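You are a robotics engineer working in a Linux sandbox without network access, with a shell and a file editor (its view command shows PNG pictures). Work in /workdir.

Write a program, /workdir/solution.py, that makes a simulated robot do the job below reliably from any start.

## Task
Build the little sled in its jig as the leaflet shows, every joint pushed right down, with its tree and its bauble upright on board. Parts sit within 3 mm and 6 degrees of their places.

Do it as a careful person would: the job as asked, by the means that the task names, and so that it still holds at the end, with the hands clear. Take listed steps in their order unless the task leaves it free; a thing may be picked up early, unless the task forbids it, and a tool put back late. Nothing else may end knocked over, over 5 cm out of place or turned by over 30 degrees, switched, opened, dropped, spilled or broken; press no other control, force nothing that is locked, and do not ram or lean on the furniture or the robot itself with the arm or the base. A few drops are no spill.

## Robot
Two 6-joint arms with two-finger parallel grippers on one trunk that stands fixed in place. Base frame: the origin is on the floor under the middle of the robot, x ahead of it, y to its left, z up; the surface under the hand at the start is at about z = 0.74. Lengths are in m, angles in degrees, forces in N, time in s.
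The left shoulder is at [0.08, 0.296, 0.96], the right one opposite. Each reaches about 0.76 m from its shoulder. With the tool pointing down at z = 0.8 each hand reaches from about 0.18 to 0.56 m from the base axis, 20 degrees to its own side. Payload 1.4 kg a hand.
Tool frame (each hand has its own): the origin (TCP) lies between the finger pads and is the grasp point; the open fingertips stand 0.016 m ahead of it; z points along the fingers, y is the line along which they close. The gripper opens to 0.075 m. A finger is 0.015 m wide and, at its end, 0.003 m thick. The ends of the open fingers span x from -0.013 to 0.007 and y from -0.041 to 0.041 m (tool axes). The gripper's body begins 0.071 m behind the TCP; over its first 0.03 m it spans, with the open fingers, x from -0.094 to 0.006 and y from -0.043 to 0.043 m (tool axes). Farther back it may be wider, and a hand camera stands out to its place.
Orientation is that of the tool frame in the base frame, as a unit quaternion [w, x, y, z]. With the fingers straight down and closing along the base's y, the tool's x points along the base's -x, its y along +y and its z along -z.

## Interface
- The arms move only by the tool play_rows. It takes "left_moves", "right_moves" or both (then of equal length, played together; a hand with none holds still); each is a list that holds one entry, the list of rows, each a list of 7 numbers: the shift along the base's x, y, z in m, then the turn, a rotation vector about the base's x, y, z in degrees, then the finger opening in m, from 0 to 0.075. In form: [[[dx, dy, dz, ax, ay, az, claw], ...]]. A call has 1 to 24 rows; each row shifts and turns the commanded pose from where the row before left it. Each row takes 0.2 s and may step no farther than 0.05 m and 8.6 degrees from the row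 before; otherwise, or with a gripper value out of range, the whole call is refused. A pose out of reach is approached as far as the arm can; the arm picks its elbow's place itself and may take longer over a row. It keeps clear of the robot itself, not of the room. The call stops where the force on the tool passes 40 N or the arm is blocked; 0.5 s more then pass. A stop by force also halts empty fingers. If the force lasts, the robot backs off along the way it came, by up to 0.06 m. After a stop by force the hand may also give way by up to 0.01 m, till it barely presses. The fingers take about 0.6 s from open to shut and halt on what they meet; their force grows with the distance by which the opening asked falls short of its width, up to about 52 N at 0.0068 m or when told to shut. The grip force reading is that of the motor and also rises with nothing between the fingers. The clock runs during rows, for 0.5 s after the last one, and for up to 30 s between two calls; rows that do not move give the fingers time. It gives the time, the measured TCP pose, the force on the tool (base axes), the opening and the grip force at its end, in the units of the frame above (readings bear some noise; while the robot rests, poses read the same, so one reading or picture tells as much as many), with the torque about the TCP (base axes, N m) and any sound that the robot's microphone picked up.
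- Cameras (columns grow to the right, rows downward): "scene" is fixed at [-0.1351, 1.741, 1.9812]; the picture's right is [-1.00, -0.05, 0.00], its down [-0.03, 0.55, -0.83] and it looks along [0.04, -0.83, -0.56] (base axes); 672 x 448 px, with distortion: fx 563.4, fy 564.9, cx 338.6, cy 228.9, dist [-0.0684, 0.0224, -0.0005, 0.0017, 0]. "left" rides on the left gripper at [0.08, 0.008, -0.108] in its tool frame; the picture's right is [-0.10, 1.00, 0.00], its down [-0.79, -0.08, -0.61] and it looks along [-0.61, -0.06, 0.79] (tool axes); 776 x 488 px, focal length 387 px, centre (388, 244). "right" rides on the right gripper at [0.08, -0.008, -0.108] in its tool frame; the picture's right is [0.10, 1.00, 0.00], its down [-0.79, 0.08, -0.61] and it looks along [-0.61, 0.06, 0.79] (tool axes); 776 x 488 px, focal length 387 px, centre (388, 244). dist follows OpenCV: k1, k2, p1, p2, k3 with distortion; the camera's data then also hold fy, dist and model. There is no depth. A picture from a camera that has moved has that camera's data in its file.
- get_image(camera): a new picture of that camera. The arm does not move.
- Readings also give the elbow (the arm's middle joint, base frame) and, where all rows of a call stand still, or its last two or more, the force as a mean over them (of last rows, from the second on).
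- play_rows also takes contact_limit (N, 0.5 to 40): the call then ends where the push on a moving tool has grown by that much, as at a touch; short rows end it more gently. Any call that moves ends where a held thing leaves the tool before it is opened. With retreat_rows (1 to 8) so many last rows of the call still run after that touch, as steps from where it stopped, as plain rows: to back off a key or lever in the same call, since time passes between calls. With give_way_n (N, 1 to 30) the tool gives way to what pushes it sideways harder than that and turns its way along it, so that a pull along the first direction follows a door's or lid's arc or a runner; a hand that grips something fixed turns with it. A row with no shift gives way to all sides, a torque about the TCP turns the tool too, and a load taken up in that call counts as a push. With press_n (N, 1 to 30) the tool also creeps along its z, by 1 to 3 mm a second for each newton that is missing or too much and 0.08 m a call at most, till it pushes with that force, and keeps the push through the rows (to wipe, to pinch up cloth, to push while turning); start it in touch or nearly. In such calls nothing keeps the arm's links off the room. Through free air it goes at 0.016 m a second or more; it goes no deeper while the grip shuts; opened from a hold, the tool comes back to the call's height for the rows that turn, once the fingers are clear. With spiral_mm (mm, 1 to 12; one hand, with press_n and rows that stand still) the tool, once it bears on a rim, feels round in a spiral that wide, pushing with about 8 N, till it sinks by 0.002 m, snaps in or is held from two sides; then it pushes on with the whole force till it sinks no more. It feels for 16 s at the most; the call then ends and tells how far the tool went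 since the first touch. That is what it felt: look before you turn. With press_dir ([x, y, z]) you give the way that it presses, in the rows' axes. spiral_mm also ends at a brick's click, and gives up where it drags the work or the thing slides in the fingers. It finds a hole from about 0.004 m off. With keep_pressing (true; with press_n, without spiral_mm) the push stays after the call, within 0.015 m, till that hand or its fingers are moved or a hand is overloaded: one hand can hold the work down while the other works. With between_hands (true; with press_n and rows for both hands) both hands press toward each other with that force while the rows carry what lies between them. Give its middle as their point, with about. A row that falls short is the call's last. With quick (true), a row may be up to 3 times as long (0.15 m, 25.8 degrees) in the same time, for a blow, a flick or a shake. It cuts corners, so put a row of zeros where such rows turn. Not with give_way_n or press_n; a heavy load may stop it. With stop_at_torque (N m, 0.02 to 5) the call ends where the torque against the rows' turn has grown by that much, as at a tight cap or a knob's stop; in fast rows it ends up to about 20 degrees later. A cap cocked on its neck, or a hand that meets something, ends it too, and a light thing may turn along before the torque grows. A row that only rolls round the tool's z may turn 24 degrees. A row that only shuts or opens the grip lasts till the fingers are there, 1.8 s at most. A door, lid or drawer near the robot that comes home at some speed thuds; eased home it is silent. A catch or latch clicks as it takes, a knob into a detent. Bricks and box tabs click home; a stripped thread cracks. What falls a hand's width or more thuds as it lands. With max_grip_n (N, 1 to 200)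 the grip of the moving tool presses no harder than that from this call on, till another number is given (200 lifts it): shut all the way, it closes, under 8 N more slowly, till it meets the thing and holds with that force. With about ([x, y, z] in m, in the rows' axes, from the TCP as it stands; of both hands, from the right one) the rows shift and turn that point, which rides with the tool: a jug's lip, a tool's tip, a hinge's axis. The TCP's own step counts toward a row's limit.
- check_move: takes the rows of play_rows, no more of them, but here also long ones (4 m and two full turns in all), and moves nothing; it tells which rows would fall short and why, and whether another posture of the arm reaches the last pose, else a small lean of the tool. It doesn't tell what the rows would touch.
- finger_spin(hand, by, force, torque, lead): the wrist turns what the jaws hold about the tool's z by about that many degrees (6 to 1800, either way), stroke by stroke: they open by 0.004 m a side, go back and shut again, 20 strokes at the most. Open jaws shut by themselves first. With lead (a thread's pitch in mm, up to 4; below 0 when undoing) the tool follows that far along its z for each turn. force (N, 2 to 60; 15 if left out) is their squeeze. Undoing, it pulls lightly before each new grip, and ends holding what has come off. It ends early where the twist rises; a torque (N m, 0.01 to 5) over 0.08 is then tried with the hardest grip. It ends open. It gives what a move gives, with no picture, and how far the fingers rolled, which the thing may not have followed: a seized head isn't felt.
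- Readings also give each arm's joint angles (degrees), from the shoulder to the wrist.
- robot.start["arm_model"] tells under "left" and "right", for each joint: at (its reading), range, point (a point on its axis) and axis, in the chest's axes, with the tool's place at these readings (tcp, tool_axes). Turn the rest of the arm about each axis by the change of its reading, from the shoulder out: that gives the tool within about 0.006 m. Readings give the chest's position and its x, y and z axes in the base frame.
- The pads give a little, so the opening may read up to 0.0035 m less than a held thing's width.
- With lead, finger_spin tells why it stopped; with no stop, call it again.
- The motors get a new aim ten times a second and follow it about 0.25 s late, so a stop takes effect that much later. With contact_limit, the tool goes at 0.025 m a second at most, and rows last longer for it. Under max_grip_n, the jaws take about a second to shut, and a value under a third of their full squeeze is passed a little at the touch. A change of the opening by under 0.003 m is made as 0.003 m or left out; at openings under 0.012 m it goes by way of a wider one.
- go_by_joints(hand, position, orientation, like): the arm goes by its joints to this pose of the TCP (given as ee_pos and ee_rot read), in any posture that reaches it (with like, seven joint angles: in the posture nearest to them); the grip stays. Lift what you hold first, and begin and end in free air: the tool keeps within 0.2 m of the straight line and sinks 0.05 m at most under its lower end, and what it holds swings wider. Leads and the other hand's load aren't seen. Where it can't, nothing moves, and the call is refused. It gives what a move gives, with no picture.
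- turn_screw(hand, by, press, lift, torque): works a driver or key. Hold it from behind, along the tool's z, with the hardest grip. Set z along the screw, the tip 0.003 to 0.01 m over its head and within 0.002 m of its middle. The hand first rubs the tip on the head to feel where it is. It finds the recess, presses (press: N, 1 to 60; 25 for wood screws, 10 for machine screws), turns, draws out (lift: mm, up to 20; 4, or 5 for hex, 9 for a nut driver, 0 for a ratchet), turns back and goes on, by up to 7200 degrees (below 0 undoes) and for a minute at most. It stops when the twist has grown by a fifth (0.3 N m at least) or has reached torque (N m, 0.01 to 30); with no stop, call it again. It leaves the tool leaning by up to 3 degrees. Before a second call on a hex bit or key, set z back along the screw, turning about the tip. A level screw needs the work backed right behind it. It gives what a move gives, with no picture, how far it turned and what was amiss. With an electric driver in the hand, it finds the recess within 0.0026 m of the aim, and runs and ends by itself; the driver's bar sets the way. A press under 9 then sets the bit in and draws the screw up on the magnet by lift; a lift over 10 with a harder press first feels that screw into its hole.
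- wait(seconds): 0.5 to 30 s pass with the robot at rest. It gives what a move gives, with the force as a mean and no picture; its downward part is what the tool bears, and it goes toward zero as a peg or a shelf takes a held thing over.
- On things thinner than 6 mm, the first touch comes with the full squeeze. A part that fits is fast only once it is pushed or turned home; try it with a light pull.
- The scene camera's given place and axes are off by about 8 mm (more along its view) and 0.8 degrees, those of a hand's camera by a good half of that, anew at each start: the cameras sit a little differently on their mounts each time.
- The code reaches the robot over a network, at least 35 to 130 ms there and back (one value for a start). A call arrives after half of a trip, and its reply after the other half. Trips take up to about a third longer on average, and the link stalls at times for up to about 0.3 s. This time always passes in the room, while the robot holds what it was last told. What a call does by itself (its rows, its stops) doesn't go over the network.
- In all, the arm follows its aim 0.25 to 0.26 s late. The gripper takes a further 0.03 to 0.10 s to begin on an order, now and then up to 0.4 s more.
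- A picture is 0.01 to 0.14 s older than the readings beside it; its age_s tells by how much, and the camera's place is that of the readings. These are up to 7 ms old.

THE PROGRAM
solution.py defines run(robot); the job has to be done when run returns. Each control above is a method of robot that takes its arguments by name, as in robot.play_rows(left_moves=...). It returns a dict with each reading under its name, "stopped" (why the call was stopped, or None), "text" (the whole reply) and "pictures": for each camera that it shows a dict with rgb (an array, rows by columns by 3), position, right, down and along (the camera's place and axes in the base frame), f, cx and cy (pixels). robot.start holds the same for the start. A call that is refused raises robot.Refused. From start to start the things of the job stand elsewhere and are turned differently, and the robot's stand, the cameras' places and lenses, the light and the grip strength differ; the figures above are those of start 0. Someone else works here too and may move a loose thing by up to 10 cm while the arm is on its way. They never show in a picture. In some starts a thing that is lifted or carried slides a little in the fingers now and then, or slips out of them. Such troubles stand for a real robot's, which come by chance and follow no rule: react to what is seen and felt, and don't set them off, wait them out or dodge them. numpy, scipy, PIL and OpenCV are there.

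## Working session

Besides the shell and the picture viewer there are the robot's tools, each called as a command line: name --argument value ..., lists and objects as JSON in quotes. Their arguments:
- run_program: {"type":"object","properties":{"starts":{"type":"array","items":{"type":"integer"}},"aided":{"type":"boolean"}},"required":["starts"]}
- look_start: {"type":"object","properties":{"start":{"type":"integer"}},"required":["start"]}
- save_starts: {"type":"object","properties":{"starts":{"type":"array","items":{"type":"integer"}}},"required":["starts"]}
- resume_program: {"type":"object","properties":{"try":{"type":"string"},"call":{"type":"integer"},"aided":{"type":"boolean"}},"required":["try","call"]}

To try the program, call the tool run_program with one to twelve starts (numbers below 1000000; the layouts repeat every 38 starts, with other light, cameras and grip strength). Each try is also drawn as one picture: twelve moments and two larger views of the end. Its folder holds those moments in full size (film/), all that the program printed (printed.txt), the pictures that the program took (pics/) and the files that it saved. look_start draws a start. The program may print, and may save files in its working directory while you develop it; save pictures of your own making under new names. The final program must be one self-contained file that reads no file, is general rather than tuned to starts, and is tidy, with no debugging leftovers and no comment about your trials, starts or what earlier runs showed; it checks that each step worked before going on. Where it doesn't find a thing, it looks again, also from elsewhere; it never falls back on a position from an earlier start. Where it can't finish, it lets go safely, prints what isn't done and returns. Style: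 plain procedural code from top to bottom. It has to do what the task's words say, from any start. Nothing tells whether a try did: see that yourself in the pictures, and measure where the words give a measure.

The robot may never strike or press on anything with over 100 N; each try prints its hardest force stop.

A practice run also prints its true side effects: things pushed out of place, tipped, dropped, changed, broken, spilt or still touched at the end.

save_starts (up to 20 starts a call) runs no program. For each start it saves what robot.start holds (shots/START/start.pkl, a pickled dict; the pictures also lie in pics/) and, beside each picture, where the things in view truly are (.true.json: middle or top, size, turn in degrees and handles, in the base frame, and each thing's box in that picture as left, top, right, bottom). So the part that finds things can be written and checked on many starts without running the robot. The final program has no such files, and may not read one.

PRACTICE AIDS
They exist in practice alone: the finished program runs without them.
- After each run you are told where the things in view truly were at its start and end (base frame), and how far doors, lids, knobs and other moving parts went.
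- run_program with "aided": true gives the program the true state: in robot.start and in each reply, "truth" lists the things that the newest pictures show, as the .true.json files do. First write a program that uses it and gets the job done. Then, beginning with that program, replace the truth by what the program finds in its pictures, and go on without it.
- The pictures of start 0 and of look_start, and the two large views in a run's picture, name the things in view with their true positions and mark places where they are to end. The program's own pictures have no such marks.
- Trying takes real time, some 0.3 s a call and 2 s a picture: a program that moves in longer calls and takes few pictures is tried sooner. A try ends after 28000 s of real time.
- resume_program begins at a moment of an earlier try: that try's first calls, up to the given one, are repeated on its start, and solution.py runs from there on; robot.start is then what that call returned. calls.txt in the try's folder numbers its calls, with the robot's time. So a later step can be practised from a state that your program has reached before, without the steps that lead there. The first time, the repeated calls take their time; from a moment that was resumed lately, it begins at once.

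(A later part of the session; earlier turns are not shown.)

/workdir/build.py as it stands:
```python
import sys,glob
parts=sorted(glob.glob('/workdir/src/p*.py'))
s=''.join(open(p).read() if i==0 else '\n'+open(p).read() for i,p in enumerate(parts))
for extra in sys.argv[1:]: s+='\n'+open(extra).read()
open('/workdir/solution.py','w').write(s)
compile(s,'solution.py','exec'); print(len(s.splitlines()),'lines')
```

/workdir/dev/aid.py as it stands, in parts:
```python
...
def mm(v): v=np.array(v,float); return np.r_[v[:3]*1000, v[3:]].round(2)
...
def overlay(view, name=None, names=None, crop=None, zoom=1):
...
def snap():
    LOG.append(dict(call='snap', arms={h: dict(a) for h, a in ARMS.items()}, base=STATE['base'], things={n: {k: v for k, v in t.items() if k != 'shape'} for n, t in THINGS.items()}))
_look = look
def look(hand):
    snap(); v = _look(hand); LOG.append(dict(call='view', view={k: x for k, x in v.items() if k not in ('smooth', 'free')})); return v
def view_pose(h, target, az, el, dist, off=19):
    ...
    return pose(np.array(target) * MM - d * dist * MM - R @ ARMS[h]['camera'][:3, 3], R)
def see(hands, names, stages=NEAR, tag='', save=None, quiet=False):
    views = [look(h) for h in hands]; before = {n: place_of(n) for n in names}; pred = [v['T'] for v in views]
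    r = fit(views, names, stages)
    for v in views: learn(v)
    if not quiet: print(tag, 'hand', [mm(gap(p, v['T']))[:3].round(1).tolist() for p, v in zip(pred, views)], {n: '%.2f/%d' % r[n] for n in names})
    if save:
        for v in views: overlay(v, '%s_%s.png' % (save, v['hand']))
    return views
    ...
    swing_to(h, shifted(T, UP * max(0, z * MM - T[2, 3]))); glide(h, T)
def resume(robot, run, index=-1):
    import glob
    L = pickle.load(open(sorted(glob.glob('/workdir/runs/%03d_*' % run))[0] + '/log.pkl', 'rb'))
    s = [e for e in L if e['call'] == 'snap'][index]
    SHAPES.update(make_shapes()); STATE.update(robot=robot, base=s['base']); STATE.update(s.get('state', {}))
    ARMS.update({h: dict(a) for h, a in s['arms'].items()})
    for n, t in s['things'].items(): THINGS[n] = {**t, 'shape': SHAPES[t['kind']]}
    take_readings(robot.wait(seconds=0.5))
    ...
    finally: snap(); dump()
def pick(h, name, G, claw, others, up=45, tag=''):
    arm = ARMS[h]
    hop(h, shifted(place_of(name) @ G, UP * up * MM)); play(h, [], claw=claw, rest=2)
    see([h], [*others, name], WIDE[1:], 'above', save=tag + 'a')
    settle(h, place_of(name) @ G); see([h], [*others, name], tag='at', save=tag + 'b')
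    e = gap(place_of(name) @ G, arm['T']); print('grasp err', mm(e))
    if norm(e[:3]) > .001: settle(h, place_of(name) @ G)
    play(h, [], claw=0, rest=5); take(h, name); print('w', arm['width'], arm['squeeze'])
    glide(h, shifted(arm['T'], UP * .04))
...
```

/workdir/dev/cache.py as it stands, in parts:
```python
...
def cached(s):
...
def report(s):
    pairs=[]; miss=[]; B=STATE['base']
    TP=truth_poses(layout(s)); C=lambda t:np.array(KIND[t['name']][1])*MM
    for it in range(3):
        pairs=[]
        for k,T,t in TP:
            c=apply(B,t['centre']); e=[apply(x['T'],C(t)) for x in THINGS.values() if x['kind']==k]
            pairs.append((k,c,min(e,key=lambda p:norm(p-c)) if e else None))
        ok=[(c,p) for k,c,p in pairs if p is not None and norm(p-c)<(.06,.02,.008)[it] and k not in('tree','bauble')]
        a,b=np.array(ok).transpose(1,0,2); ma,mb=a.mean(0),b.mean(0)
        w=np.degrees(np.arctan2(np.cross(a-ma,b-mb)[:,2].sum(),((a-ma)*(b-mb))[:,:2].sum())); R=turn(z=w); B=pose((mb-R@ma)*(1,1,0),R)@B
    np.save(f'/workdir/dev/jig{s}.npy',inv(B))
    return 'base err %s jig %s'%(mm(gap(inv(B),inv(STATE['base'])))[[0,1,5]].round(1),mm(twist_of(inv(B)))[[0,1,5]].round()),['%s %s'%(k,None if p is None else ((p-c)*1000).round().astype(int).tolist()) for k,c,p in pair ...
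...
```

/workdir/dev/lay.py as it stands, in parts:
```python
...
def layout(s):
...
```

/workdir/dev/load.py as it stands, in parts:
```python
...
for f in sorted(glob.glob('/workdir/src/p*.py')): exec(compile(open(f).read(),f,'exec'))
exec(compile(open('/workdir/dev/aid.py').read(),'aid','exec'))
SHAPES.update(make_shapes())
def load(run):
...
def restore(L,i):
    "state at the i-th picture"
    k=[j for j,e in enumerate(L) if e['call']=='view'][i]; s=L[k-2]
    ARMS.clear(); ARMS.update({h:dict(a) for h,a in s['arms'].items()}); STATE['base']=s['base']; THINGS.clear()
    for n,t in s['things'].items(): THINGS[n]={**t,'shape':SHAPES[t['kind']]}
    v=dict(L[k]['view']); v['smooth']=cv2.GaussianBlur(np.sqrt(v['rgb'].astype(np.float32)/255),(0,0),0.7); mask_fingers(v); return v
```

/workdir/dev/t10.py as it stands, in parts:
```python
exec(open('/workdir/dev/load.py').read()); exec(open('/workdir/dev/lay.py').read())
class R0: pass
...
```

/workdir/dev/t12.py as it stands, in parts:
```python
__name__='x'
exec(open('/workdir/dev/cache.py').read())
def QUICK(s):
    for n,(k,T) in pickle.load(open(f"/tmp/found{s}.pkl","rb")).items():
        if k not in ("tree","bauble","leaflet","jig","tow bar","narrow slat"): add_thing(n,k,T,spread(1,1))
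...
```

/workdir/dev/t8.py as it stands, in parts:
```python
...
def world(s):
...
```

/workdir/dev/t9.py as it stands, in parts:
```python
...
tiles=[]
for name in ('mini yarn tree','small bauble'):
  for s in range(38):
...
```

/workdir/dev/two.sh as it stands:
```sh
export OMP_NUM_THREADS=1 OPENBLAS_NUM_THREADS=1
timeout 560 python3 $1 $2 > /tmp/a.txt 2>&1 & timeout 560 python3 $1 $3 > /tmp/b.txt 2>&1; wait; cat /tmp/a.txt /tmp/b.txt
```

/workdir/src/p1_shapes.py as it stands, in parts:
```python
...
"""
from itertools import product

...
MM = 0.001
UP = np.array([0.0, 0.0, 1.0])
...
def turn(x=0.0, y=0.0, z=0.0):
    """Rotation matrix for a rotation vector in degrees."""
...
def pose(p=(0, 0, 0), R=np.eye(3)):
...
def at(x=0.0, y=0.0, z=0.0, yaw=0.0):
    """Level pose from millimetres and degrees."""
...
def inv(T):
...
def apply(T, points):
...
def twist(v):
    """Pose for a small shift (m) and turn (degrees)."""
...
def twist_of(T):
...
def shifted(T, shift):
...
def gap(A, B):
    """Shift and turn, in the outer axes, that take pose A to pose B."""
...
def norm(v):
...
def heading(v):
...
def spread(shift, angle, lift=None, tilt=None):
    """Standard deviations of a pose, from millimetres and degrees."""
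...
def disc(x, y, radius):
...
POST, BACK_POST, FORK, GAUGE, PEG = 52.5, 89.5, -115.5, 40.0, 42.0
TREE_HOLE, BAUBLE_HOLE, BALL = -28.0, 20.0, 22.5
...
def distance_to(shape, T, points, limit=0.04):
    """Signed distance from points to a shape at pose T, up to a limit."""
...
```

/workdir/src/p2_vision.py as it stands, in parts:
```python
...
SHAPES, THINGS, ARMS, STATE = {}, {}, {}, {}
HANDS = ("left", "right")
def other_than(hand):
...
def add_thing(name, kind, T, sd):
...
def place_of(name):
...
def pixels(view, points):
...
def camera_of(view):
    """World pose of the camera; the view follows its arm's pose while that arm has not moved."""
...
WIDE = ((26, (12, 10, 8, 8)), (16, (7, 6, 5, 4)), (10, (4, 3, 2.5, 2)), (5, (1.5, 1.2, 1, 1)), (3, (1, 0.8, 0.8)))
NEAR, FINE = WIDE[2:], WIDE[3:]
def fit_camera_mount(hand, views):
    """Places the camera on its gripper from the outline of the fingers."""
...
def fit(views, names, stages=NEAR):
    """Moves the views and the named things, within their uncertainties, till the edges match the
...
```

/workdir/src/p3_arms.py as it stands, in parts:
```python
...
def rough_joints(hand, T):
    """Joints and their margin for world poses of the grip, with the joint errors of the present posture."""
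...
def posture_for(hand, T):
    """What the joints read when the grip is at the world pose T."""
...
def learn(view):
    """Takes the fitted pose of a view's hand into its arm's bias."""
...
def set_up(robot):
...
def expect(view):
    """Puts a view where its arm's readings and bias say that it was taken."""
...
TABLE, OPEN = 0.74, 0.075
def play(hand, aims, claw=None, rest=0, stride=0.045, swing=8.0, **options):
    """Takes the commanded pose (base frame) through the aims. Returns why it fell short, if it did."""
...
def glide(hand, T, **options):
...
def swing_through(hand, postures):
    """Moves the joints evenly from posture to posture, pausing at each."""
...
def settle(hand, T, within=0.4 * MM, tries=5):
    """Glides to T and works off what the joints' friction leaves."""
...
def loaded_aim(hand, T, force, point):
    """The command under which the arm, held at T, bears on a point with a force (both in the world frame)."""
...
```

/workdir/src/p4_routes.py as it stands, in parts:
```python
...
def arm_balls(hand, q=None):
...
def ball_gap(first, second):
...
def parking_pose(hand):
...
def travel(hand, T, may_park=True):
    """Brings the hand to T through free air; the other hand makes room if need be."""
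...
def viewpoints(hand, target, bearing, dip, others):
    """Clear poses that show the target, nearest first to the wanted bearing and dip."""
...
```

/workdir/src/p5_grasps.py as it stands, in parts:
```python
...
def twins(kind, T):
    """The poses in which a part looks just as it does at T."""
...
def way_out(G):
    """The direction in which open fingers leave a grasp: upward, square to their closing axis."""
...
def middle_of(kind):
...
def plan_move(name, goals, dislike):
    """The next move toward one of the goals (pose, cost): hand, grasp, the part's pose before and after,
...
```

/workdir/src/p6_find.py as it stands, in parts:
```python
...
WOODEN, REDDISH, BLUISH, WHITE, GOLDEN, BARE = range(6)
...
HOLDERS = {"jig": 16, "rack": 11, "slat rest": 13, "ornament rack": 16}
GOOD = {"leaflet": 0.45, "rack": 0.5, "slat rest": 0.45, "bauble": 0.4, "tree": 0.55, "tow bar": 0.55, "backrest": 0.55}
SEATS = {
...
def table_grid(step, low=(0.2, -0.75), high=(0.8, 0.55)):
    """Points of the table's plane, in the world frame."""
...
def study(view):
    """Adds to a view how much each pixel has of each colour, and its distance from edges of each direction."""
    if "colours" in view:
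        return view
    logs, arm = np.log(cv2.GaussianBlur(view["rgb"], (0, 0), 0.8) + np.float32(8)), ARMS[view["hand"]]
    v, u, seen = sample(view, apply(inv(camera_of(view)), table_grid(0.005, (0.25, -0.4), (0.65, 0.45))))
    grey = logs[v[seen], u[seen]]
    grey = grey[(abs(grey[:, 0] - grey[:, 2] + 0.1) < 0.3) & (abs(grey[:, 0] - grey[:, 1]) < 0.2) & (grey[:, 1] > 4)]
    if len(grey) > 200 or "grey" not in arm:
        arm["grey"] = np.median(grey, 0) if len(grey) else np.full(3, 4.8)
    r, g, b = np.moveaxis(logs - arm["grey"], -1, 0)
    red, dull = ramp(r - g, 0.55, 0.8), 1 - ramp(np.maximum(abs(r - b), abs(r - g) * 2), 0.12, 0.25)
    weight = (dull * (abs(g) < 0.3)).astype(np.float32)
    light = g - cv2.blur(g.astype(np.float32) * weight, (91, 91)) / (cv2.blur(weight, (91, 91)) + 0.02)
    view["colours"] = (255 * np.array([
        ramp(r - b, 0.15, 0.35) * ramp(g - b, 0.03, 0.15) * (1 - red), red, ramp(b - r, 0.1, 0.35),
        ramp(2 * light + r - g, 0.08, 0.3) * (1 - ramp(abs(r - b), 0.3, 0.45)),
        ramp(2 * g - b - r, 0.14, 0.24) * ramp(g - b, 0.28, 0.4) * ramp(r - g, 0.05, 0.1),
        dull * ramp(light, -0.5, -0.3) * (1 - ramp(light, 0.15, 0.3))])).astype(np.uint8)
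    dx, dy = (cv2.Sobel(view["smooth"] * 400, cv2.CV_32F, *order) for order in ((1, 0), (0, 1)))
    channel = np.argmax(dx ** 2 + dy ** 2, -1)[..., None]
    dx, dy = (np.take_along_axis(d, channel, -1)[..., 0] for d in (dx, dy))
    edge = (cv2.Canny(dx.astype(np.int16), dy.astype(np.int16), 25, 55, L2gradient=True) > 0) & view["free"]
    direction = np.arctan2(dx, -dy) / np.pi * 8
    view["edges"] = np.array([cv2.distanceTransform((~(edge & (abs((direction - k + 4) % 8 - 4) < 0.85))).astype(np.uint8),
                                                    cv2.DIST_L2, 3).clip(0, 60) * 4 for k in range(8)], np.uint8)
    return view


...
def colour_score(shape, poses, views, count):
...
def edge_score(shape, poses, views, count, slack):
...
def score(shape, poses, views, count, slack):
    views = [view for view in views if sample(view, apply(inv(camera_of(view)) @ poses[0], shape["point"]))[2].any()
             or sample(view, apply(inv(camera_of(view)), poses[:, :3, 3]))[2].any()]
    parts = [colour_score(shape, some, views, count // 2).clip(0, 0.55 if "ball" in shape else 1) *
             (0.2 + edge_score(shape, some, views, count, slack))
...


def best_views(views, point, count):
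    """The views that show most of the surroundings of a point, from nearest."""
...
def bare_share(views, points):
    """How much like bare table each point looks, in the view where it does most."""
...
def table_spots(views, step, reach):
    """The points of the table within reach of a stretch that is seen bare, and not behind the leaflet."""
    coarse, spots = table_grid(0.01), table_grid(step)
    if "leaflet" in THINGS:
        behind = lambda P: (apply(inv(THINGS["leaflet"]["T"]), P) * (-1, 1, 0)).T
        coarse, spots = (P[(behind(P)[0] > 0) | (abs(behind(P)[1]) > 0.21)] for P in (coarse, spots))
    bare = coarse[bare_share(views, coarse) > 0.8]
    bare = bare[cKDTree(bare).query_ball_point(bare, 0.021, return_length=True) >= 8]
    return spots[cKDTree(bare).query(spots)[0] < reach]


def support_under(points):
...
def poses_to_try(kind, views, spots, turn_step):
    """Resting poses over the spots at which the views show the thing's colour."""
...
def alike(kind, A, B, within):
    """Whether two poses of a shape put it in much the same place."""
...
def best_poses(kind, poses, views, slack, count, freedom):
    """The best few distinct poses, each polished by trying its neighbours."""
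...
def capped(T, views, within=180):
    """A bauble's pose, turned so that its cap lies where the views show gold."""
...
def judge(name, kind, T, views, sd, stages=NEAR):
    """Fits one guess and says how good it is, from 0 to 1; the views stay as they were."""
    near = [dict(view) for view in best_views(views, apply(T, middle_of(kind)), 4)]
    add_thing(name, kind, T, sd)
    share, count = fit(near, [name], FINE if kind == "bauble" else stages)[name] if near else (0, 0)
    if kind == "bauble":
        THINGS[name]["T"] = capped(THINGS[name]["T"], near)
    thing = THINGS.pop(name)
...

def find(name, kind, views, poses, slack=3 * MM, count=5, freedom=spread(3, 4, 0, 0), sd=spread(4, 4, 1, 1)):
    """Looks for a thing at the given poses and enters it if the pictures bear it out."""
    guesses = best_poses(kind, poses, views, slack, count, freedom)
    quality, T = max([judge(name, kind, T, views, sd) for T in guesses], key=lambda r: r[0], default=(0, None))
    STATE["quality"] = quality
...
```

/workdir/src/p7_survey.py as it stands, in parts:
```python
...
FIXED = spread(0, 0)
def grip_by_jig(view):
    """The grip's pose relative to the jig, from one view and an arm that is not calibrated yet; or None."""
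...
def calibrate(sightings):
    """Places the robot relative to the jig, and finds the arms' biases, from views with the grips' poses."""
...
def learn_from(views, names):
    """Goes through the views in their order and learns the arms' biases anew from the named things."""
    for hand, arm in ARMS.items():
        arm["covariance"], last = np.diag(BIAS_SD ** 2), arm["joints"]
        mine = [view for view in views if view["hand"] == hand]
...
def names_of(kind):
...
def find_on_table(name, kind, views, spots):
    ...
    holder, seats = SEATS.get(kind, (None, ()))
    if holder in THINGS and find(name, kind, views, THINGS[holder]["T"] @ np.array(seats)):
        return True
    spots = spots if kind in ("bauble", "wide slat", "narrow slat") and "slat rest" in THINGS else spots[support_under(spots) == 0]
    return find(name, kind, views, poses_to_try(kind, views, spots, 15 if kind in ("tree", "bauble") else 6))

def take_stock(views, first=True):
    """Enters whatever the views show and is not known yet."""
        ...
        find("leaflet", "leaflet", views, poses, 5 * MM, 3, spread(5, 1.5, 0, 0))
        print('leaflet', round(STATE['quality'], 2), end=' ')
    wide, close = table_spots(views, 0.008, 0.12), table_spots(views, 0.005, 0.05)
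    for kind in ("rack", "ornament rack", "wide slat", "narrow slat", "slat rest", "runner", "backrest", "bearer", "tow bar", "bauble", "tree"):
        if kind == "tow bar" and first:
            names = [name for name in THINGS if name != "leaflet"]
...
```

```bash
cd /workdir; python3 - <<'E'
__name__='x'
exec(open('/workdir/dev/cache.py').read())
for s in (19,31):
    V=cached(s); kind='tree'
    for n,(k,T) in pickle.load(open(f"/tmp/found{s}.pkl","rb")).items():
        if k not in('tree',): add_thing(n,k,T,spread(1,.5,.3,.2))
    learn_from(V,[n for n in THINGS if n!='leaflet'])
    B=inv(np.load(f'dev/jig{s}.npy')); t=[t for t in layout(s) if t['name']=='mini yarn tree'][0]; c=apply(B,t['centre']); print(c)
    spots=table_spots(V,.005,.05); spots=spots[support_under(spots)==0]
    for sp in (spots[norm(spots-c)<.06],spots):
        P=poses_to_try(kind,V,sp,15); G=best_poses(kind,P,V,.003,4,spread(3,4,0,0)); print(len(P))
        for T in G:
            near=best_views(V,T[:3,3],5)
            print('  ',(T[:3,3]*1000).round(),T[2,2].round(1),'col %.2f edge %.2f'%(colour_score(SHAPES[kind],T[None],V,60)[0],edge_score(SHAPES[kind],T[None],V,120,.003)[0]),'fine %.2f'%edge_score(SHAPES[kind],T[None],near,120,.001)[0],'judge %.2f'%judge('x',kind,T,V,spread(4,4,1,1))[0])
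    for v in best_views(V,c,4): print([i for i,w in enumerate(V) if w is v],fit([dict(v)],[n for n in THINGS if n not in('leaflet',)],FINE[1:]).values().__repr__()[:0],mm(np.sqrt(np.diag(v['covariance']))).round(1))
E
```

```text
[ 0.15370902 -0.22070387  0.01      ]
1452
   [ 118. -217.   18.] -0.2 col 0.56 edge 0.61 fine 0.40 judge 0.74
   [ 118. -217.   18.] -0.2 col 0.56 edge 0.61 fine 0.41 judge 0.74
   [ 119. -218.   18.] -0.2 col 0.58 edge 0.60 fine 0.40 judge 0.73
   [ 117. -215.   18.] -0.2 col 0.56 edge 0.59 fine 0.37 judge 0.75
58640
   [ 226. -130.   18.] -0.2 col 0.72 edge 0.42 fine 0.24 judge 0.00
   [228. -87.  18.] -0.2 col 0.70 edge 0.42 fine 0.24 judge 0.00
   [230. 183.  18.] -0.2 col 0.80 edge 0.48 fine 0.32 judge 0.00
   [221. -59.  18.] -0.2 col 0.68 edge 0.43 fine 0.30 judge 0.59
[9]  [1.  0.8 0.9 0.2 0.2 0.2]
[3]  [0.8 0.8 1.  0.2 0.2 0.2]
[4]  [0.6 0.5 0.4 0.1 0.1 0.1]
[8]  [1.7 1.7 1.6 0.3 0.3 0.2]
[ 0.12889779 -0.21726508  0.037     ]
1252
   [ 122. -218.    0.] 1.0 col 0.62 edge 0.38 fine 0.26 judge 0.70
   [ 195. -234.   18.] -0.2 col 0.56 edge 0.33 fine 0.20 judge 0.43
   [ 128. -217.   -0.] 1.0 col 0.54 edge 0.43 fine 0.37 judge 0.83
   [ 106. -217.   18.] -0.2 col 0.46 edge 0.37 fine 0.28 judge 0.43
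30386
   [198. -15.  18.] -0.2 col 0.87 edge 0.39 fine 0.26 judge 0.00
   [205. 103.  18.] -0.2 col 0.84 edge 0.37 fine 0.30 judge 0.45
   [188.  -6.  18.] -0.2 col 0.82 edge 0.39 fine 0.24 judge 0.41
   [230. 244.  18.] -0.2 col 0.85 edge 0.39 fine 0.24 judge 0.00
[6]  [0.6 0.6 0.5 0.1 0.1 0.1]
[7]  [0.7 0.6 0.5 0.1 0.1 0.1]
```

```bash
cd /workdir; python3 - <<'E'
s=open('src/p6_find.py').read()
s=s.replace('''    dx, dy = (cv2.Sobel(''','''    if "leaflet" in THINGS:
        outline = apply(inv(camera_of(view)) @ THINGS["leaflet"]["T"], SHAPES["leaflet"]["point"] * 1.04 - X * 6 * MM)
        outline = pixels(view, outline[outline[:, 2] > 0.03]).astype(np.int32)
        if len(outline) > 2:
            cv2.fillConvexPoly(view["colours"][WHITE], cv2.convexHull(outline), 50)
    dx, dy = (cv2.Sobel(''')
s=s.replace('.clip(0, 0.55 if "ball" in shape else 1)','.clip(0, 0.6)')
s=s.replace('"tree": 0.55','"tree": 0.62, "bearer": 0.7')
s=s.replace('''    guesses = best_poses(kind, poses, views, slack, count, freedom)
''','''    upright = poses[:, 2, 2] > 0.9
    guesses = [T for some in (poses[upright], poses[~upright]) for T in best_poses(kind, some, views, slack, count, freedom)]
''').replace('slack=3 * MM, count=5','slack=3 * MM, count=4')
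open('src/p6_find.py','w').write(s)
s=open('src/p7_survey.py').read()
s=s.replace('''        print('leaflet', round(STATE['quality'], 2), end=' ')
''','''        print('leaflet', round(STATE['quality'], 2), end=' ')
        for view in views:
            del view["colours"]
''')
s=s.replace('''    if holder in THINGS and find(name, kind, views, THINGS[holder]["T"] @ np.array(seats)):
        return True
''','''    seats = THINGS[holder]["T"] @ np.array(seats) if holder in THINGS else np.zeros((0, 4, 4))
    if find(name, kind, views, seats) and THINGS[name]["quality"] > 0.78:
        return True
    THINGS.pop(name, None)
''').replace('''return find(name, kind, views, poses_to_try(kind, views, spots, 15 if kind in ("tree", "bauble") else 6))''','''return find(name, kind, views, np.r_[seats, poses_to_try(kind, views, spots, 12 if kind == "tree" else 6)])''')
open('src/p7_survey.py','w').write(s)
s=open('src/p6_find.py').read()
s=s.replace('''        add_thing(name, kind, T, sd)
    return name in THINGS''','''        add_thing(name, kind, T, sd)
        THINGS[name]["quality"] = quality
    return name in THINGS''')
open('src/p6_find.py','w').write(s)
E
sh dev/two.sh dev/t12.py "0 3 7 19 10" "14 25 31 34 13" | cut -c1-260
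```

```text
0 leaflet 0.77 rack 0.74/10s orna 0.98/12s wide 0.83/11s narr 0.85/2s narr 0.84/2s slat 0.89/0s runn 0.85/0s runn 0.83/0s back 0.92/0s bear 0.86/14s bear 0.81/13s tow  0.71/2s baub 0.49/1s tree 0.84/5s 
   base err [1.4 1.8 0.2] jig [520. 130.  -0.] ['tow bar [3, 0, -1]'] leaflet [220.  15.  -1.] 80s
3 leaflet 0.86 rack 0.70/10s orna 0.99/11s wide 0.88/14s narr 0.87/2s narr 0.82/2s slat 0.91/0s runn 0.83/0s runn 0.80/0s back 0.86/0s bear 0.81/0s bear 0.77/12s tow  0.80/2s baub 0.56/1s tree 0.85/5s 
   base err [-3.   0.1 -0.2] jig [470.  80.  -0.] [] leaflet [209.  78.  -3.] 67s
7 leaflet 0.9 rack 0.71/9s orna 0.99/12s wide 0.91/11s narr 0.86/2s narr 0.84/2s slat 0.93/0s runn 0.90/0s runn 0.89/0s back 0.95/0s bear 0.91/0s bear 0.86/0s tow  0.88/2s baub 0.53/1s tree 0.86/5s 
   base err [3.6 6.2 0.5] jig [520. 130.  -0.] [] leaflet [229.   8.  -1.] 54s
19 leaflet 0.93 rack 0.73/8s orna 0.99/9s wide 0.77/8s narr 0.87/2s narr 0.72/2s slat 0.79/0s runn 0.90/0s runn 0.89/0s back 0.95/0s bear 0.82/0s bear 0.91/10s tow  0.71/2s baub 0.59/1s tree 0.75/6s 
   base err [ 1.6  2.8 -1. ] jig [420. 180.  -0.] ['tow bar [3, -1, -1]'] leaflet [223.   9.   1.] 54s
10 leaflet 0.84 rack 0.68/11s orna 0.98/12s wide 0.87/14s narr 0.94/2s narr 0.93/2s slat 0.92/0s runn 0.83/0s runn 0.80/0s back 0.86/0s bear 0.79/13s bear 0.78/13s tow  0.83/2s baub 0.63/1s tree 0.83/5s 
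   base err [-2.  -1.9  0. ] jig [470.  80.  -0.] [] leaflet [213. -11.  -2.] 84s
14 leaflet 0.95 rack 0.77/10s orna 0.96/12s wide 0.88/14s narr 0.92/2s narr 0.87/2s slat 0.91/0s runn 0.89/0s runn 0.85/0s back 0.92/0s bear 0.91/14s bear 0.89/14s tow  0.89/2s baub 0.55/1s tree 0.89/4s 
   base err [0.8 2.5 1.3] jig [570.  80.  -0.] ['bauble [5, -2, -2]'] leaflet [188.  73. -12.] 83s
25 leaflet 0.63 rack 0.78/9s orna 0.98/11s wide 0.85/11s narr 0.93/2s narr 0.87/2s slat 0.89/0s runn 0.84/0s runn 0.83/0s back 0.92/0s bear 0.79/12s bear 0.77/12s tow  0.86/2s baub 0.63/1s tree 0.75/6s 
   base err [ 9.5 -0.6 -0.6] jig [420. 130.  -0.] ['bauble [3, 2, 0]'] leaflet [214.  -4.   3.] 73s
31 leaflet 0.74 rack 0.70/11s orna 0.97/12s wide 0.75/12s narr 0.80/2s narr 0.77/2s slat 0.86/0s runn 0.85/0s runn 0.85/0s back 0.62/5s bear 0.78/0s bear 0.82/14s tow  0.84/1s baub 0.47/1s tree 0.83/4s 
   base err [3.8 0.7 0.1] jig [ 460. -275.  -45.] [] leaflet [199.  66.  -6.] 72s
34 leaflet 0.86 rack 0.75/11s orna 0.90/13s wide 0.82/14s narr 0.91/2s narr 0.84/2s slat 0.90/0s runn 0.88/0s runn 0.85/0s back 0.92/0s bear 0.88/14s bear 0.87/14s tow  0.83/2s baub 0.63/1s tree 0.87/0s 
   base err [1.5 6.9 0.5] jig [470.  80.  -0.] ['bauble [3, 2, 1]'] leaflet [196.  71.   4.] 81s
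13 leaflet 0.74 rack 0.73/9s orna 0.97/11s wide 0.90/10s narr 0.92/2s narr 0.85/2s slat 0.92/0s runn 0.83/0s runn 0.79/0s back 0.87/0s bear 0.79/0s bear 0.74/12s tow  0.81/2s baub 0.66/1s tree 0.88/6s 
   base err [-1.6  1.8  0.2] jig [420. 130.  -0.] [] leaflet [213.  48.   1.] 62s
```

```bash
cd /workdir; cat >> src/p7_survey.py <<'E'


def watch_from(hand, x, y, z, yaw, pitch):
    side = 1 if hand == "left" else -1
    return STATE["base"] @ pose((x, y * side, TABLE + z), turn(z=yaw * side) @ turn(y=-pitch) @ DOWNWARD)


def survey():
    """Looks over the table with both hands, calibrates them on the jig and enters what is there."""
    views = [look(hand) for hand in HANDS]
    for hand in HANDS:
        play(hand, [], claw=0.012, rest=1)
        swing_through(hand, [posture_for(hand, parking_pose(hand))])
    for hand in HANDS:
        for place in ((0.31, 0.38, 0.24, -15, -5), (0.4, 0.38, 0.25, -25, 5), (0.47, 0.33, 0.24, 0, 22),
                      (0.45, 0.1, 0.24, -10, 22), (0.38, 0.11, 0.25, 0, 5), (0.31, 0.12, 0.24, 0, -6)):
            swing_through(hand, [posture_for(hand, watch_from(hand, *place))])
            views.append(look(hand))
        swing_through(hand, [posture_for(hand, parking_pose(hand))])
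        fit_camera_mount(hand, [view for view in views if view["hand"] == hand][::2])
    sightings = [(view, grip_by_jig(expect(view))) for view in views]
    calibrate([(view, T) for view, T in sightings if T is not None])
    learn_from(views, ["jig"])
    take_stock(views)
    STATE["views"] = views


def free_spots(others, radius):
    """A few places on the bare table, well apart, with so much room around them."""
    spots = table_grid(0.02, (0.26, -0.6), (0.62, 0.5))
    around = spots[:, None] + np.c_[disc(0, 0, radius * 0.8), np.zeros(24)][::2]
    bare = bare_share(STATE["views"], around.reshape(-1, 3)).reshape(len(spots), -1).min(1) > 0.5
    room = np.min([distance_to(THINGS[name]["shape"], THINGS[name]["T"], spots + UP * 3 * MM, 0.15) for name in others], 0)
    chosen = []
    for spot in sorted(spots[bare & (room > radius)], key=norm):
        if all(norm(spot - other) > 0.09 for other in chosen):
            chosen.append(spot)
    return chosen[:5]
E
cat > src/p8_hands.py <<'E'

# ---------------------------------------------------------------- watching the work

STILL, LOOSE, IN_HAND = spread(0.7, 0.4, 0.3, 0.2), spread(5, 4, 1, 1.5), np.array([2 * MM, 0.4 * MM, 2 * MM, 1, 3, 1])
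ON_SLED = spread(1.2, 0.8)


def observe(hands, point, doubts={}, stages=NEAR):
    """Takes new pictures and fits the things around a point; those in doubts may be off by so much."""
    views = [look(hand) for hand in hands]
    names = [name for name, thing in THINGS.items() if name != "leaflet" and
             (name in doubts or distance_to(thing["shape"], place_of(name), point[None], 0.2)[0] < 0.13)]
    for name in names:
        THINGS[name]["sd"] = doubts.get(name, FIXED if name == "jig" else ON_SLED if name in STATE["built"] else STILL)
    result = fit(views, names, stages)
    count = sum(n for name, (_, n) in result.items() if not THINGS[name]["hand"])
    if sum(share * n for name, (share, n) in result.items() if not THINGS[name]["hand"]) > 0.55 * count > 15:
        for view in views:
            learn(view)
    if "bauble" in doubts:
        thing, T = THINGS["bauble"], capped(place_of("bauble"), views, 30)
        thing.update({"in_hand": inv(ARMS[thing["hand"]]["T"]) @ T} if thing["hand"] else {"T": T})
    STATE["latest"] = views
    return result


def watch(hand, point, poses):
    """Puts the other hand where it sees a point from the side, out of the way of this hand's poses."""
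    other = other_than(hand)
    busy = np.concatenate([arm_balls(hand, posture_for(hand, T)) for T in poses])
    seen = apply(inv(ARMS[other]["T"] @ ARMS[other]["camera"]), point)
    if 0.2 < seen[2] < 0.42 and abs(seen[0]) < 0.45 * seen[2] and -0.5 < seen[1] / seen[2] < -0.12 \
            and ball_gap(arm_balls(other), busy) > ARM_GAP:
        return HANDS
    bearing = heading(STATE["base"][:, 0]) + (70 if other == "right" else -70)
    for T in islice(viewpoints(other, point, bearing, 33, busy), 3):
        if travel(other, T, False):
            return HANDS
    if ball_gap(arm_balls(other), busy) < ARM_GAP:
        travel(other, parking_pose(other), False)
    return (hand,)


# ---------------------------------------------------------------- taking and setting down

SQUEEZE = {"tree": 15, "bauble": 12}


def lifted(hand, T, way, height):
    """T moved along a way by so much, or by as much as the arm can reach."""
    poses = np.array([shifted(T, way * h) for h in np.linspace(height, 0, 12)])
    return poses[np.argmax(rough_joints(hand, poses)[1] > 2)]


def holding(hand):
    arm = ARMS[hand]
    return arm["width"] > 0.5 * arm["pinch"] and arm["squeeze"] > 2


def take_hold(hand, name):
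    """Enters that the fingers have shut on a thing, which centres it between them."""
    arm, thing, pinch = ARMS[hand], THINGS[name], ARMS[hand]["grasp"]
    miss = twist_of(inv(arm["T"]) @ thing["T"] @ pinch)
    thing.update(hand=hand, in_hand=twist(miss * (1, 0, 1, 0, 1, 0)) @ inv(pinch))
    arm["holds"] = name


def let_go(hand):
    """Takes the load off the arm, opens the fingers and draws them out."""
    arm = ARMS[hand]
    play(hand, [arm["read"]], stride=0.01)
    if arm["holds"]:
        THINGS[arm["holds"]].update(T=place_of(arm["holds"]), hand=None)
    arm["holds"] = None
    play(hand, [], claw=arm["width"] + CLAW_ROOM, rest=4, max_grip_n=200)
    start, way = arm["T"], way_out(arm["T"])
    settle(hand, lifted(hand, start, way, 0.006), tries=1)
    glide(hand, lifted(hand, start, way, HOVER), stride=0.012)


def pick(name, move):
    """Takes a thing with the planned grasp and lifts it. Returns what went wrong, if anything did."""
    hand, thing = move["hand"], THINGS[name]
    arm, thing["T"] = ARMS[hand], move["from"]
    arm.update(grasp=move["grasp"], pinch=move["width"])
    grip = lambda out: lifted(hand, thing["T"] @ move["grasp"], way_out(thing["T"] @ move["grasp"]), out)
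    play(hand, [], claw=move["width"] + CLAW_ROOM, rest=1)
    if not travel(hand, grip(HOVER)):
        return "no way"
    for out, stages in ((0.015, WIDE), (0, NEAR), (0, NEAR)):
        share, count = observe([hand], thing["T"][:3, 3], {name: LOOSE if out else spread(1.5, 1.5, 0.7, 0.7)}, stages)[name]
        print("   pick", name, "%.2f/%d" % (share, count), mm(gap(move["from"], thing["T"])).round(1), mm(gap(grip(0), arm["T"])).round(1))
        if out and (share < GOOD.get(thing["kind"], 0.65) - 0.1 or not alike(thing["kind"], thing["T"], move["from"], 0.012)):
            return "moved"
        if norm(gap(arm["T"], grip(0))[:3]) > MM and settle(hand, grip(out), 0.6 * MM):
            let_go(hand)
            return "blocked"
    play(hand, [], claw=0, rest=7, max_grip_n=SQUEEZE.get(thing["kind"], 200))
    print("   width", arm["width"], arm["squeeze"])
    if not -6 * MM < arm["width"] - move["width"] < 3 * MM:
        let_go(hand)
        return "missed"
    take_hold(hand, name)
    start = arm["T"]
    settle(hand, shifted(start, UP * 0.008), tries=1)
    glide(hand, lifted(hand, start, UP, HOVER), stride=0.012)
    return None if holding(hand) else "dropped"


def bear(hand, grip, point, force, side, target=(0, 0)):
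    """Pushes down with a force, steering toward the line above the grip's goal. Returns the new side force."""
    arm = ARMS[hand]
    offset = np.r_[target, arm["T"][2, 3] - grip[2, 3] - 0.5 * MM]
    stopped = play(hand, [loaded_aim(hand, shifted(grip, offset), np.r_[side, -force], point + offset)], rest=1, stride=0.008)
    miss = (grip[:2, 3] + target - arm["T"][:2, 3]) / MM
    print("      F %.0f" % force, np.round(side, 1), mm(gap(grip, arm["T"])).round(1), arm["force"].round(1), stopped or "")
    return (side + 0.2 * miss).clip(-1.5 - 0.12 * force, 1.5 + 0.12 * force)


def ease_off(hand, grip, point, force, side):
    offset = UP * (ARMS[hand]["T"][2, 3] - grip[2, 3])
    play(hand, [loaded_aim(hand, shifted(grip, offset), np.r_[side, -force] * share, point + offset) for share in (0.5, 0.05)],
         stride=0.012)


def touch_down(hand, grip):
    """Lowers the grip toward its goal in small steps till something holds it up. Returns the height left."""
    arm = ARMS[hand]
    for _ in range(20):
        target = max(arm["T"][2, 3] - grip[2, 3] - 3 * MM, -1.5 * MM)
        stopped = settle(hand, shifted(grip, UP * target), 0.7 * MM, 2)
        height = arm["T"][2, 3] - grip[2, 3]
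        print("      down", mm(gap(grip, arm["T"])).round(1))
        if stopped or height - target > 1.3 * MM or target < -MM:
            break
    return height


# How a part goes in: the height at which it may first touch, the height under which it has found its
# way, the force with which it may feel for that, and the force that takes it home.
FITS = {"runner": (8, 5.5, 3, 6), "bearer": (20, 7, 12, 26), "backrest": (20, 7, 12, 26), "wide slat": (10, 6.5, 6, 26),
        "narrow slat": (10, 6.5, 6, 26), "tow bar": (15, 7, 8, 22), "tree": (11, 8, 3, 10), "bauble": (6, 4, 2, 3)}
FEELERS = np.array([(0, 0), (0, 1), (0, -1), (1, 0), (-1, 0), (0, 2), (0, -2), (2, 0), (-2, 0), (1.4, 1.4), (-1.4, -1.4),
                    (1.4, -1.4), (-1.4, 1.4), (0, 0)]) * 0.9 * MM


def insert(hand, name, goal):
    """Sets the held part into its joints. Returns whether it found its way in."""
    arm, thing = ARMS[hand], THINGS[name]
    _, found, feel, drive = FITS[thing["kind"]]
    grip, point, side, force = goal @ inv(thing["in_hand"]), apply(goal, middle_of(thing["kind"])), np.zeros(2), 2
    point[:2] = (point[:2] + grip[:2, 3]) / 2
    height = lambda: (arm["T"][2, 3] - grip[2, 3]) / MM + FLEX * force
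    touch_down(hand, grip)
    for i, target in enumerate(FEELERS):
        if height() < found:
            break
        force = min(2 + 1.5 * i, feel)
        side = bear(hand, grip, point, force, side + target / MM * 0.25, target) - target / MM * 0.25
    entered = height() < found
    while entered and force < drive:
        force = min(force + 1 + 0.2 * force, drive)
        side = bear(hand, grip, point, force, side)
    ease_off(hand, grip, point, force, side)
    return entered


FLEX = 0.1


def put(name, move, goal_now):
    """Carries the held thing over its place, measures it there and sets it in. Returns what went wrong."""
    hand, thing = move["hand"], THINGS[name]
    arm, entry = ARMS[hand], FITS[thing["kind"]][0] * MM if move["final"] else 2 * MM
    grip = lambda height: lifted(hand, goal_now() @ inv(thing["in_hand"]), UP, height)
    if not travel(hand, grip(entry + 0.02)):
        return "no way"
    point = apply(goal_now(), middle_of(thing["kind"]))
    hands = watch(hand, point, [grip(0), grip(HOVER)])
    for i in range(5):
        before = thing["in_hand"]
        share, count = observe(hands, point, {name: IN_HAND / (1 + i)}, NEAR if i else WIDE)[name]
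        miss = gap(shifted(goal_now(), UP * (entry + 2.5 * MM)), place_of(name))
        print("   over", name, "%.2f/%d" % (share, count), "slid", mm(gap(before, thing["in_hand"])).round(1), "miss", mm(miss).round(1))
        if not holding(hand):
            return "dropped"
        if i and norm(miss[:2]) < 0.5 * MM:
            break
        settle(hand, grip(entry + 2.5 * MM))
    keep(name + " over")
    if move["final"]:
        entered = insert(hand, name, goal_now())
        observe(hands, point, {name: IN_HAND})
        print("   in", entered, mm(gap(goal_now(), place_of(name))).round(1))
        keep(name + " in")
    else:
        touch_down(hand, grip(0))
    let_go(hand)
    observe(hands, point, {name: spread(2, 2)})
    return None
E
sed -i 's/^from itertools import product/from itertools import islice, product/' src/p1_shapes.py
cat > src/p9_job.py <<'E'

# ---------------------------------------------------------------- the job

STEPS = [("runner", at(0, -GAUGE, 8)), ("runner", at(0, GAUGE, 8)), ("bearer", at(POST, 0, 38)), ("bearer", at(-POST, 0, 38)),
         ("wide slat", at(0, 0, 60)), ("narrow slat", at(0, -PEG, 60)), ("narrow slat", at(0, PEG, 60)),
         ("backrest", at(BACK_POST, 0, 38)), ("tow bar", at(FORK, 0, 64)), ("tree", at(TREE_HOLE, 0, 55)),
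         ("bauble", at(BAUBLE_HOLE, 0, 86))]
CARRIED_BY = {"bearer": ("runner", Y * GAUGE), "backrest": ("runner", Y * GAUGE), "tow bar": ("runner", Y * GAUGE),
              "wide slat": ("bearer", X * POST), "narrow slat": ("bearer", X * POST),
              "tree": ("wide slat", X * 10), "bauble": ("wide slat", X * 10)}


def nearest_twin(kind, T, other):
    poses = twins(kind, T)
    return poses[np.argmax(np.einsum("nij,ij->n", poses[:, :3, :3], other[:3, :3]))]


def drift_of(kind, place):
    """How the joints for a part stand off their drawn places, as a level move of the world."""
    if kind not in CARRIED_BY:
        return at(-2.5)
    carrier, half = CARRIED_BY[kind]
    joints, moved = place[:3, 3] + UP * 0.01 + np.array([half, -half]) * MM, []
    for joint in joints:
        name = min((n for n in STATE["built"] if THINGS[n]["kind"] == carrier), key=lambda n: norm(STATE["built"][n][:3, 3] - joint))
        drawn = nearest_twin(carrier, STATE["built"][name], THINGS[name]["T"])
        moved.append(apply(THINGS[name]["T"] @ inv(drawn), joint))
    R = turn(z=heading(moved[0] - moved[1]) - heading(half))
    return pose((np.mean(moved, 0) - R @ joints.mean(0)) * (1, 1, 0), R)


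def errors():
    return {name: mm(gap(nearest_twin(THINGS[name]["kind"], T, THINGS[name]["T"]), THINGS[name]["T"])).round(1).tolist()
            for name, T in STATE["built"].items()}


def do_step(kind, place):
    name = min((n for n in names_of(kind) if n not in STATE["built"]), key=lambda n: norm(THINGS[n]["T"][:3, 3] - place[:3, 3]))
    for attempt in range(4):
        goals = [(place, 0)] + [(place @ pose(R=turn(y=a)), 2 - 0.7 * a) for a in (-4, -8, -12, -16) if kind == "backrest"]
        move = plan_move(name, goals, 0)
        print(name, "plan", move and (move["hand"], move["final"], round(move["cost"], 1), move["width"], mm(twist_of(move["to"] @ move["grasp"] @ pose(R=DOWNWARD))).round()))
        if not move:
            return False
        trouble = pick(name, move) or put(name, move, lambda: (drift_of(kind, place) if move["final"] else at()) @ move["to"])
        if trouble:
            print("TROUBLE", trouble)
            return False
        if move["final"]:
            STATE["built"][name] = place
            print("END", errors())
            keep(name + " end")
            return True
    return False
E
python3 - <<'E'
s=open('/workdir/dev/aid.py').read()
i=s.index('def see(hands'); j=s.index('def resume('); k=s.index('def pick(h')
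s=s[:i]+s[j:k]
s=s.replace("things={n: {k: v for k, v in t.items() if k != 'shape'} for n, t in THINGS.items()}))","things={n: {k: v for k, v in t.items() if k != 'shape'} for n, t in THINGS.items()}, state={'built': dict(STATE.get('built', {}))}))")
s=s.replace("if k not in ('smooth', 'free')})); return v","if k not in ('smooth', 'free', 'rgb')}, jpg=cv2.imencode('.png', v['rgb'])[1])); return v")
s+='''
def keep(tag):
    cv2.imwrite(tag.replace(' ', '_') + '.jpg', np.hstack([overlay(v) for v in STATE['latest']]))
'''
open('/workdir/dev/aid.py','w').write(s)
s=open('/workdir/dev/load.py').read()
s=s.replace("v=dict(L[k]['view']);","STATE.update(s.get('state',{})); v=dict(L[k]['view']); v.update({'rgb':cv2.imdecode(L[k]['jpg'],1)} if 'jpg' in L[k] else {});")
open('/workdir/dev/load.py','w').write(s)
E
cat > exp/e8.py <<'E'
def go(robot):
    set_up(robot); STATE['built'] = {}; t0 = time.time()
    survey(); print('\n', time.time() - t0)
    for kind, place in STEPS:
        if not do_step(kind, place): break
        print('t', round(time.time() - t0), 'calls', robot.n)
    print('FIN')
E
python3 build.py dev/aid.py exp/e8.py
```

```text
1803 lines
```

run_program --starts '[3]'

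```text
start 3: the program ran to its end; ended at 479 s after 420 calls; force stops 0; side effects: none; picture: runs/015_start3/film.png
truly, at the start (base frame, m): sled runner middle [0.459, 0.228, 0.778], turned -94.0 degrees; sled runner middle [0.456, 0.183, 0.778], turned -94.0 degrees; cross bearer middle [0.313, 0.247, 0.756], turned 91.0 degrees; cross bearer middle [0.46, 0.31, 0.76], turned -94.0 degrees; backrest middle [0.539, 0.305, 0.784], turned -94.0 degrees; narrow slat middle [0.393, -0.106, 0.756], turned -103.0 degrees; narrow slat middle [0.366, -0.223, 0.756], turned -103.0 degrees; wide slat middle [0.379, -0.165, 0.756], turned -103.0 degrees; tow bar middle [0.58, -0.176, 0.748], turned 94.0 degrees; small bauble middle [0.635, -0.161, 0.772], turned 156.0 degrees; mini yarn tree middle [0.583, -0.274, 0.777], turned 8.0 degrees; green mailer left front ear middle [0.305, -0.463, 0.741], turned to -0.0 degrees (shut 90.0, open 0.0); green mailer left outer wall middle [0.375, -0.445, 0.741], turned to -0.0 degrees (shut 90.0, open 0.0); green mailer left wall top middle [0.375, -0.41, 0.741], turned to -0.0 degrees (shut 90.0, open 0.0); green mailer left inner wall middle [0.375, -0.376, 0.741], turned to -0.0 degrees (shut 90.0, open 0.0); green mailer front wall middle [0.303, -0.58, 0.741], turned to -0.0 degrees (shut 90.0, open 0.0)
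truly, at the end (base frame, m): sled runner middle [0.457, 0.118, 0.782], turned -90.0 degrees; sled runner middle [0.457, 0.038, 0.782], turned -90.0 degrees; cross bearer middle [0.416, 0.077, 0.805], turned 90.0 degrees; cross bearer middle [0.522, 0.077, 0.798], turned -90.0 degrees; backrest middle [0.539, 0.305, 0.784], turned -94.0 degrees; narrow slat middle [0.393, -0.106, 0.756], turned -103.0 degrees; narrow slat middle [0.366, -0.223, 0.756], turned -103.0 degrees; wide slat middle [0.469, 0.076, 0.819], turned -90.0 degrees; tow bar middle [0.58, -0.176, 0.748], turned 94.0 degrees; small bauble middle [0.635, -0.161, 0.772], turned 156.0 degrees; mini yarn tree middle [0.583, -0.274, 0.777], turned 8.0 degrees; slat rest middle [0.379, -0.165, 0.746], turned -103.0 degrees; slotted rack middle [0.472, 0.267, 0.745], turned -94.0 degrees; ornament rack middle [0.522, -0.12, 0.748], turned -90.0 degrees; leaflet middle [0.765, 0.148, 0.873], turned -91.0 degrees; green mailer left inner wall middle [0.375, -0.376, 0.741], turned to -0.0 degrees (shut 90.0, open 0.0)
truly, parts that move: green mailer left front ear turns from 90 (shut) to 0 (open) degrees: -0 at the start, -0 to -0 on the way, -0 at the end; green mailer left outer wall turns from 90 (shut) to 0 (open) degrees: -0 at the start, -0 to -0 on the way, -0 at the end; green mailer left wall top turns from 90 (shut) to 0 (open) degrees: -0 at the start, -0 to -0 on the way, -0 at the end; green mailer left inner wall turns from 90 (shut) to 0 (open) degrees: -0 at the start, -0 to -0 on the way, -0 at the end; green mailer front wall turns from 90 (shut) to 0 (open) degrees: -0 at the start, -0 to -0 on the way, -0 at the end; green mailer left back ear turns from 90 (shut) to 0 (open) degrees: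 0 at the start, 0 to 0 on the way, 0 at the end; green mailer left lid wing turns from 90 (shut) to 0 (open) degrees: 0 at the start, 0 to 0 on the way, 0 at the end
0.5 -1.4 10.4 -0.3 -0.4  0.3]
END {'runner 2': [-0.8, 0.2, 0.2, 3.7, -0.0, 0.0], 'runner 1': [0.1, -0.4, -0.2, 1.3, -0.1, 0.2], 'bearer 1': [2.1, 1.0, 0.4, 3.1, 0.6, -1.5], 'bearer 2': [-1.3, -2.7, 11.2, 3.2, 0.6, -0.1]}
t 455 calls 332
wide slat plan ('left', True, np.float64(3.0), np.float64(0.032), array([ -4.,   0.,  72.,  -0., -25.,   0.]))
   pick wide slat 0.91/283 [-0.4 -0.   0.7 -0.1  0.3  0. ] [ 0.4  3.2 41.7  0.8  0.   0.1]
   pick wide slat 0.92/300 [-0.8 -0.7  0.9 -0.2  0.2  0.2] [ 0.3 -1.1 15.6 -0.3 -0.  -0.2]
   pick wide slat 0.96/292 [-0.7 -1.9  0.8 -0.2  0.1 -0.2] [ 1.4 -5.9  8.  -1.5 -0.6  0.1]
   width 0.0308 58.0
   over wide slat 0.90/565 slid [-2.1 -0.  -0.4 -0.5 -0.2  0.3] miss [ 2.2 -1.2 19.8  0.5 -0.2  1.8]
   over wide slat 0.91/585 slid [-0.1  0.  -0.1  0.2  2.1 -0.1] miss [ 1.2 -0.7  5.8 -1.   1.6  0.4]
   over wide slat 0.92/588 slid [-0.  -0.   0.   0.1  0.1 -0.1] miss [ 1.4 -1.2  6.4 -0.7 -0.1  0. ]
   over wide slat 0.92/587 slid [ 0.   0.  -0.   0.   0.1 -0. ] miss [ 1.6 -1.2  6.4 -0.7 -0.4 -0. ]
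   over wide slat 0.93/587 slid [-0.  -0.   0.   0.   0.1 -0. ] miss [ 1.8 -1.3  6.  -0.3 -0.5 -0. ]
      down [ 2.  -0.3 18.3 -0.4 -0.5  0.2]
      F 2 [0. 0.] [ 1.1 -0.5 18.9 -0.2 -0.4  0.3] [-0.   0.1  2.3] 
      F 4 [-0.2  0.3] [ 0.6  1.1 18.2 -0.1  0.1  0.2] [1.3 0.6 3.2] 
      F 5 [-0.3 -0.2] [-1.2 -0.7 17.8 -0.2  0.3  0.1] [-0.3  0.2  3.9] 
      F 6 [0.1 0. ] [-0.7  0.2 17.4 -0.2  0.4  0.2] [-1.   0.2  5.1] 
      F 6 [-0. -0.] [-1.5 -0.6 17.2 -0.3  0.4  0.2] [ 2.  -1.1  5.3] 
      F 6 [0.3 0.6] [-0.8  1.7 16.8 -0.2  0.3  0.4] [-0.4  0.3  5.9] 
      F 6 [ 0.5 -0.3] [-1.8 -0.9 16.8 -0.2  0.5  0.2] [-0.1  0.7  4.7] 
      F 6 [ 1.3 -0. ] [-0.6  0.9 16.2  0.2  0.7  0.6] [-4.5  2.7  6.8] 
      F 6 [ 0.9 -0.2] [-1.6 -1.5 16.6 -0.4  0.2  0.3] [0.1 0.1 6.4] 
      F 6 [1.6 0.4] [-0.   1.2 16.2  0.   0.5  0.6] [-1.1  1.   5.4] 
      F 6 [ 1.2 -0.2] [-1.4 -1.3 15.9 -0.1  0.3  0.4] [-1.7  2.2  5.9] 
      F 6 [ 1.9 -0.2] [-0.4 -0.2 16.2 -0.1  0.3  0.4] [-2.3  1.6  6.9] 
      F 6 [1.6 0.2] [-0.3  0.5 16.4 -0.1  0.2  0.5] [0.7 0.3 6.8] 
      F 6 [1.7 0. ] [-0.2  0.5 16.3 -0.1  0.3  0.5] [-1.8  0.6  6.1] 
   in False [ 0.5 -0.3 16.9 -0.1  0.5  0.5]
END {'runner 2': [-0.9, 0.5, 0.6, 4.6, 0.4, 0.2], 'runner 1': [-0.2, 0.4, 0.6, 5.4, 0.4, 0.3], 'bearer 1': [-1.1, -1.7, 7.6, 9.6, -0.7, -0.1], 'bearer 2': [0.4, -4.7, 7.3, 4.7, -3.3, 0.1], 'wide slat': [-2.1, -7.8, 18.4, -4.0, 3.7, -1.8]}
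t 591 calls 420
narrow slat 2 plan None
FIN
```

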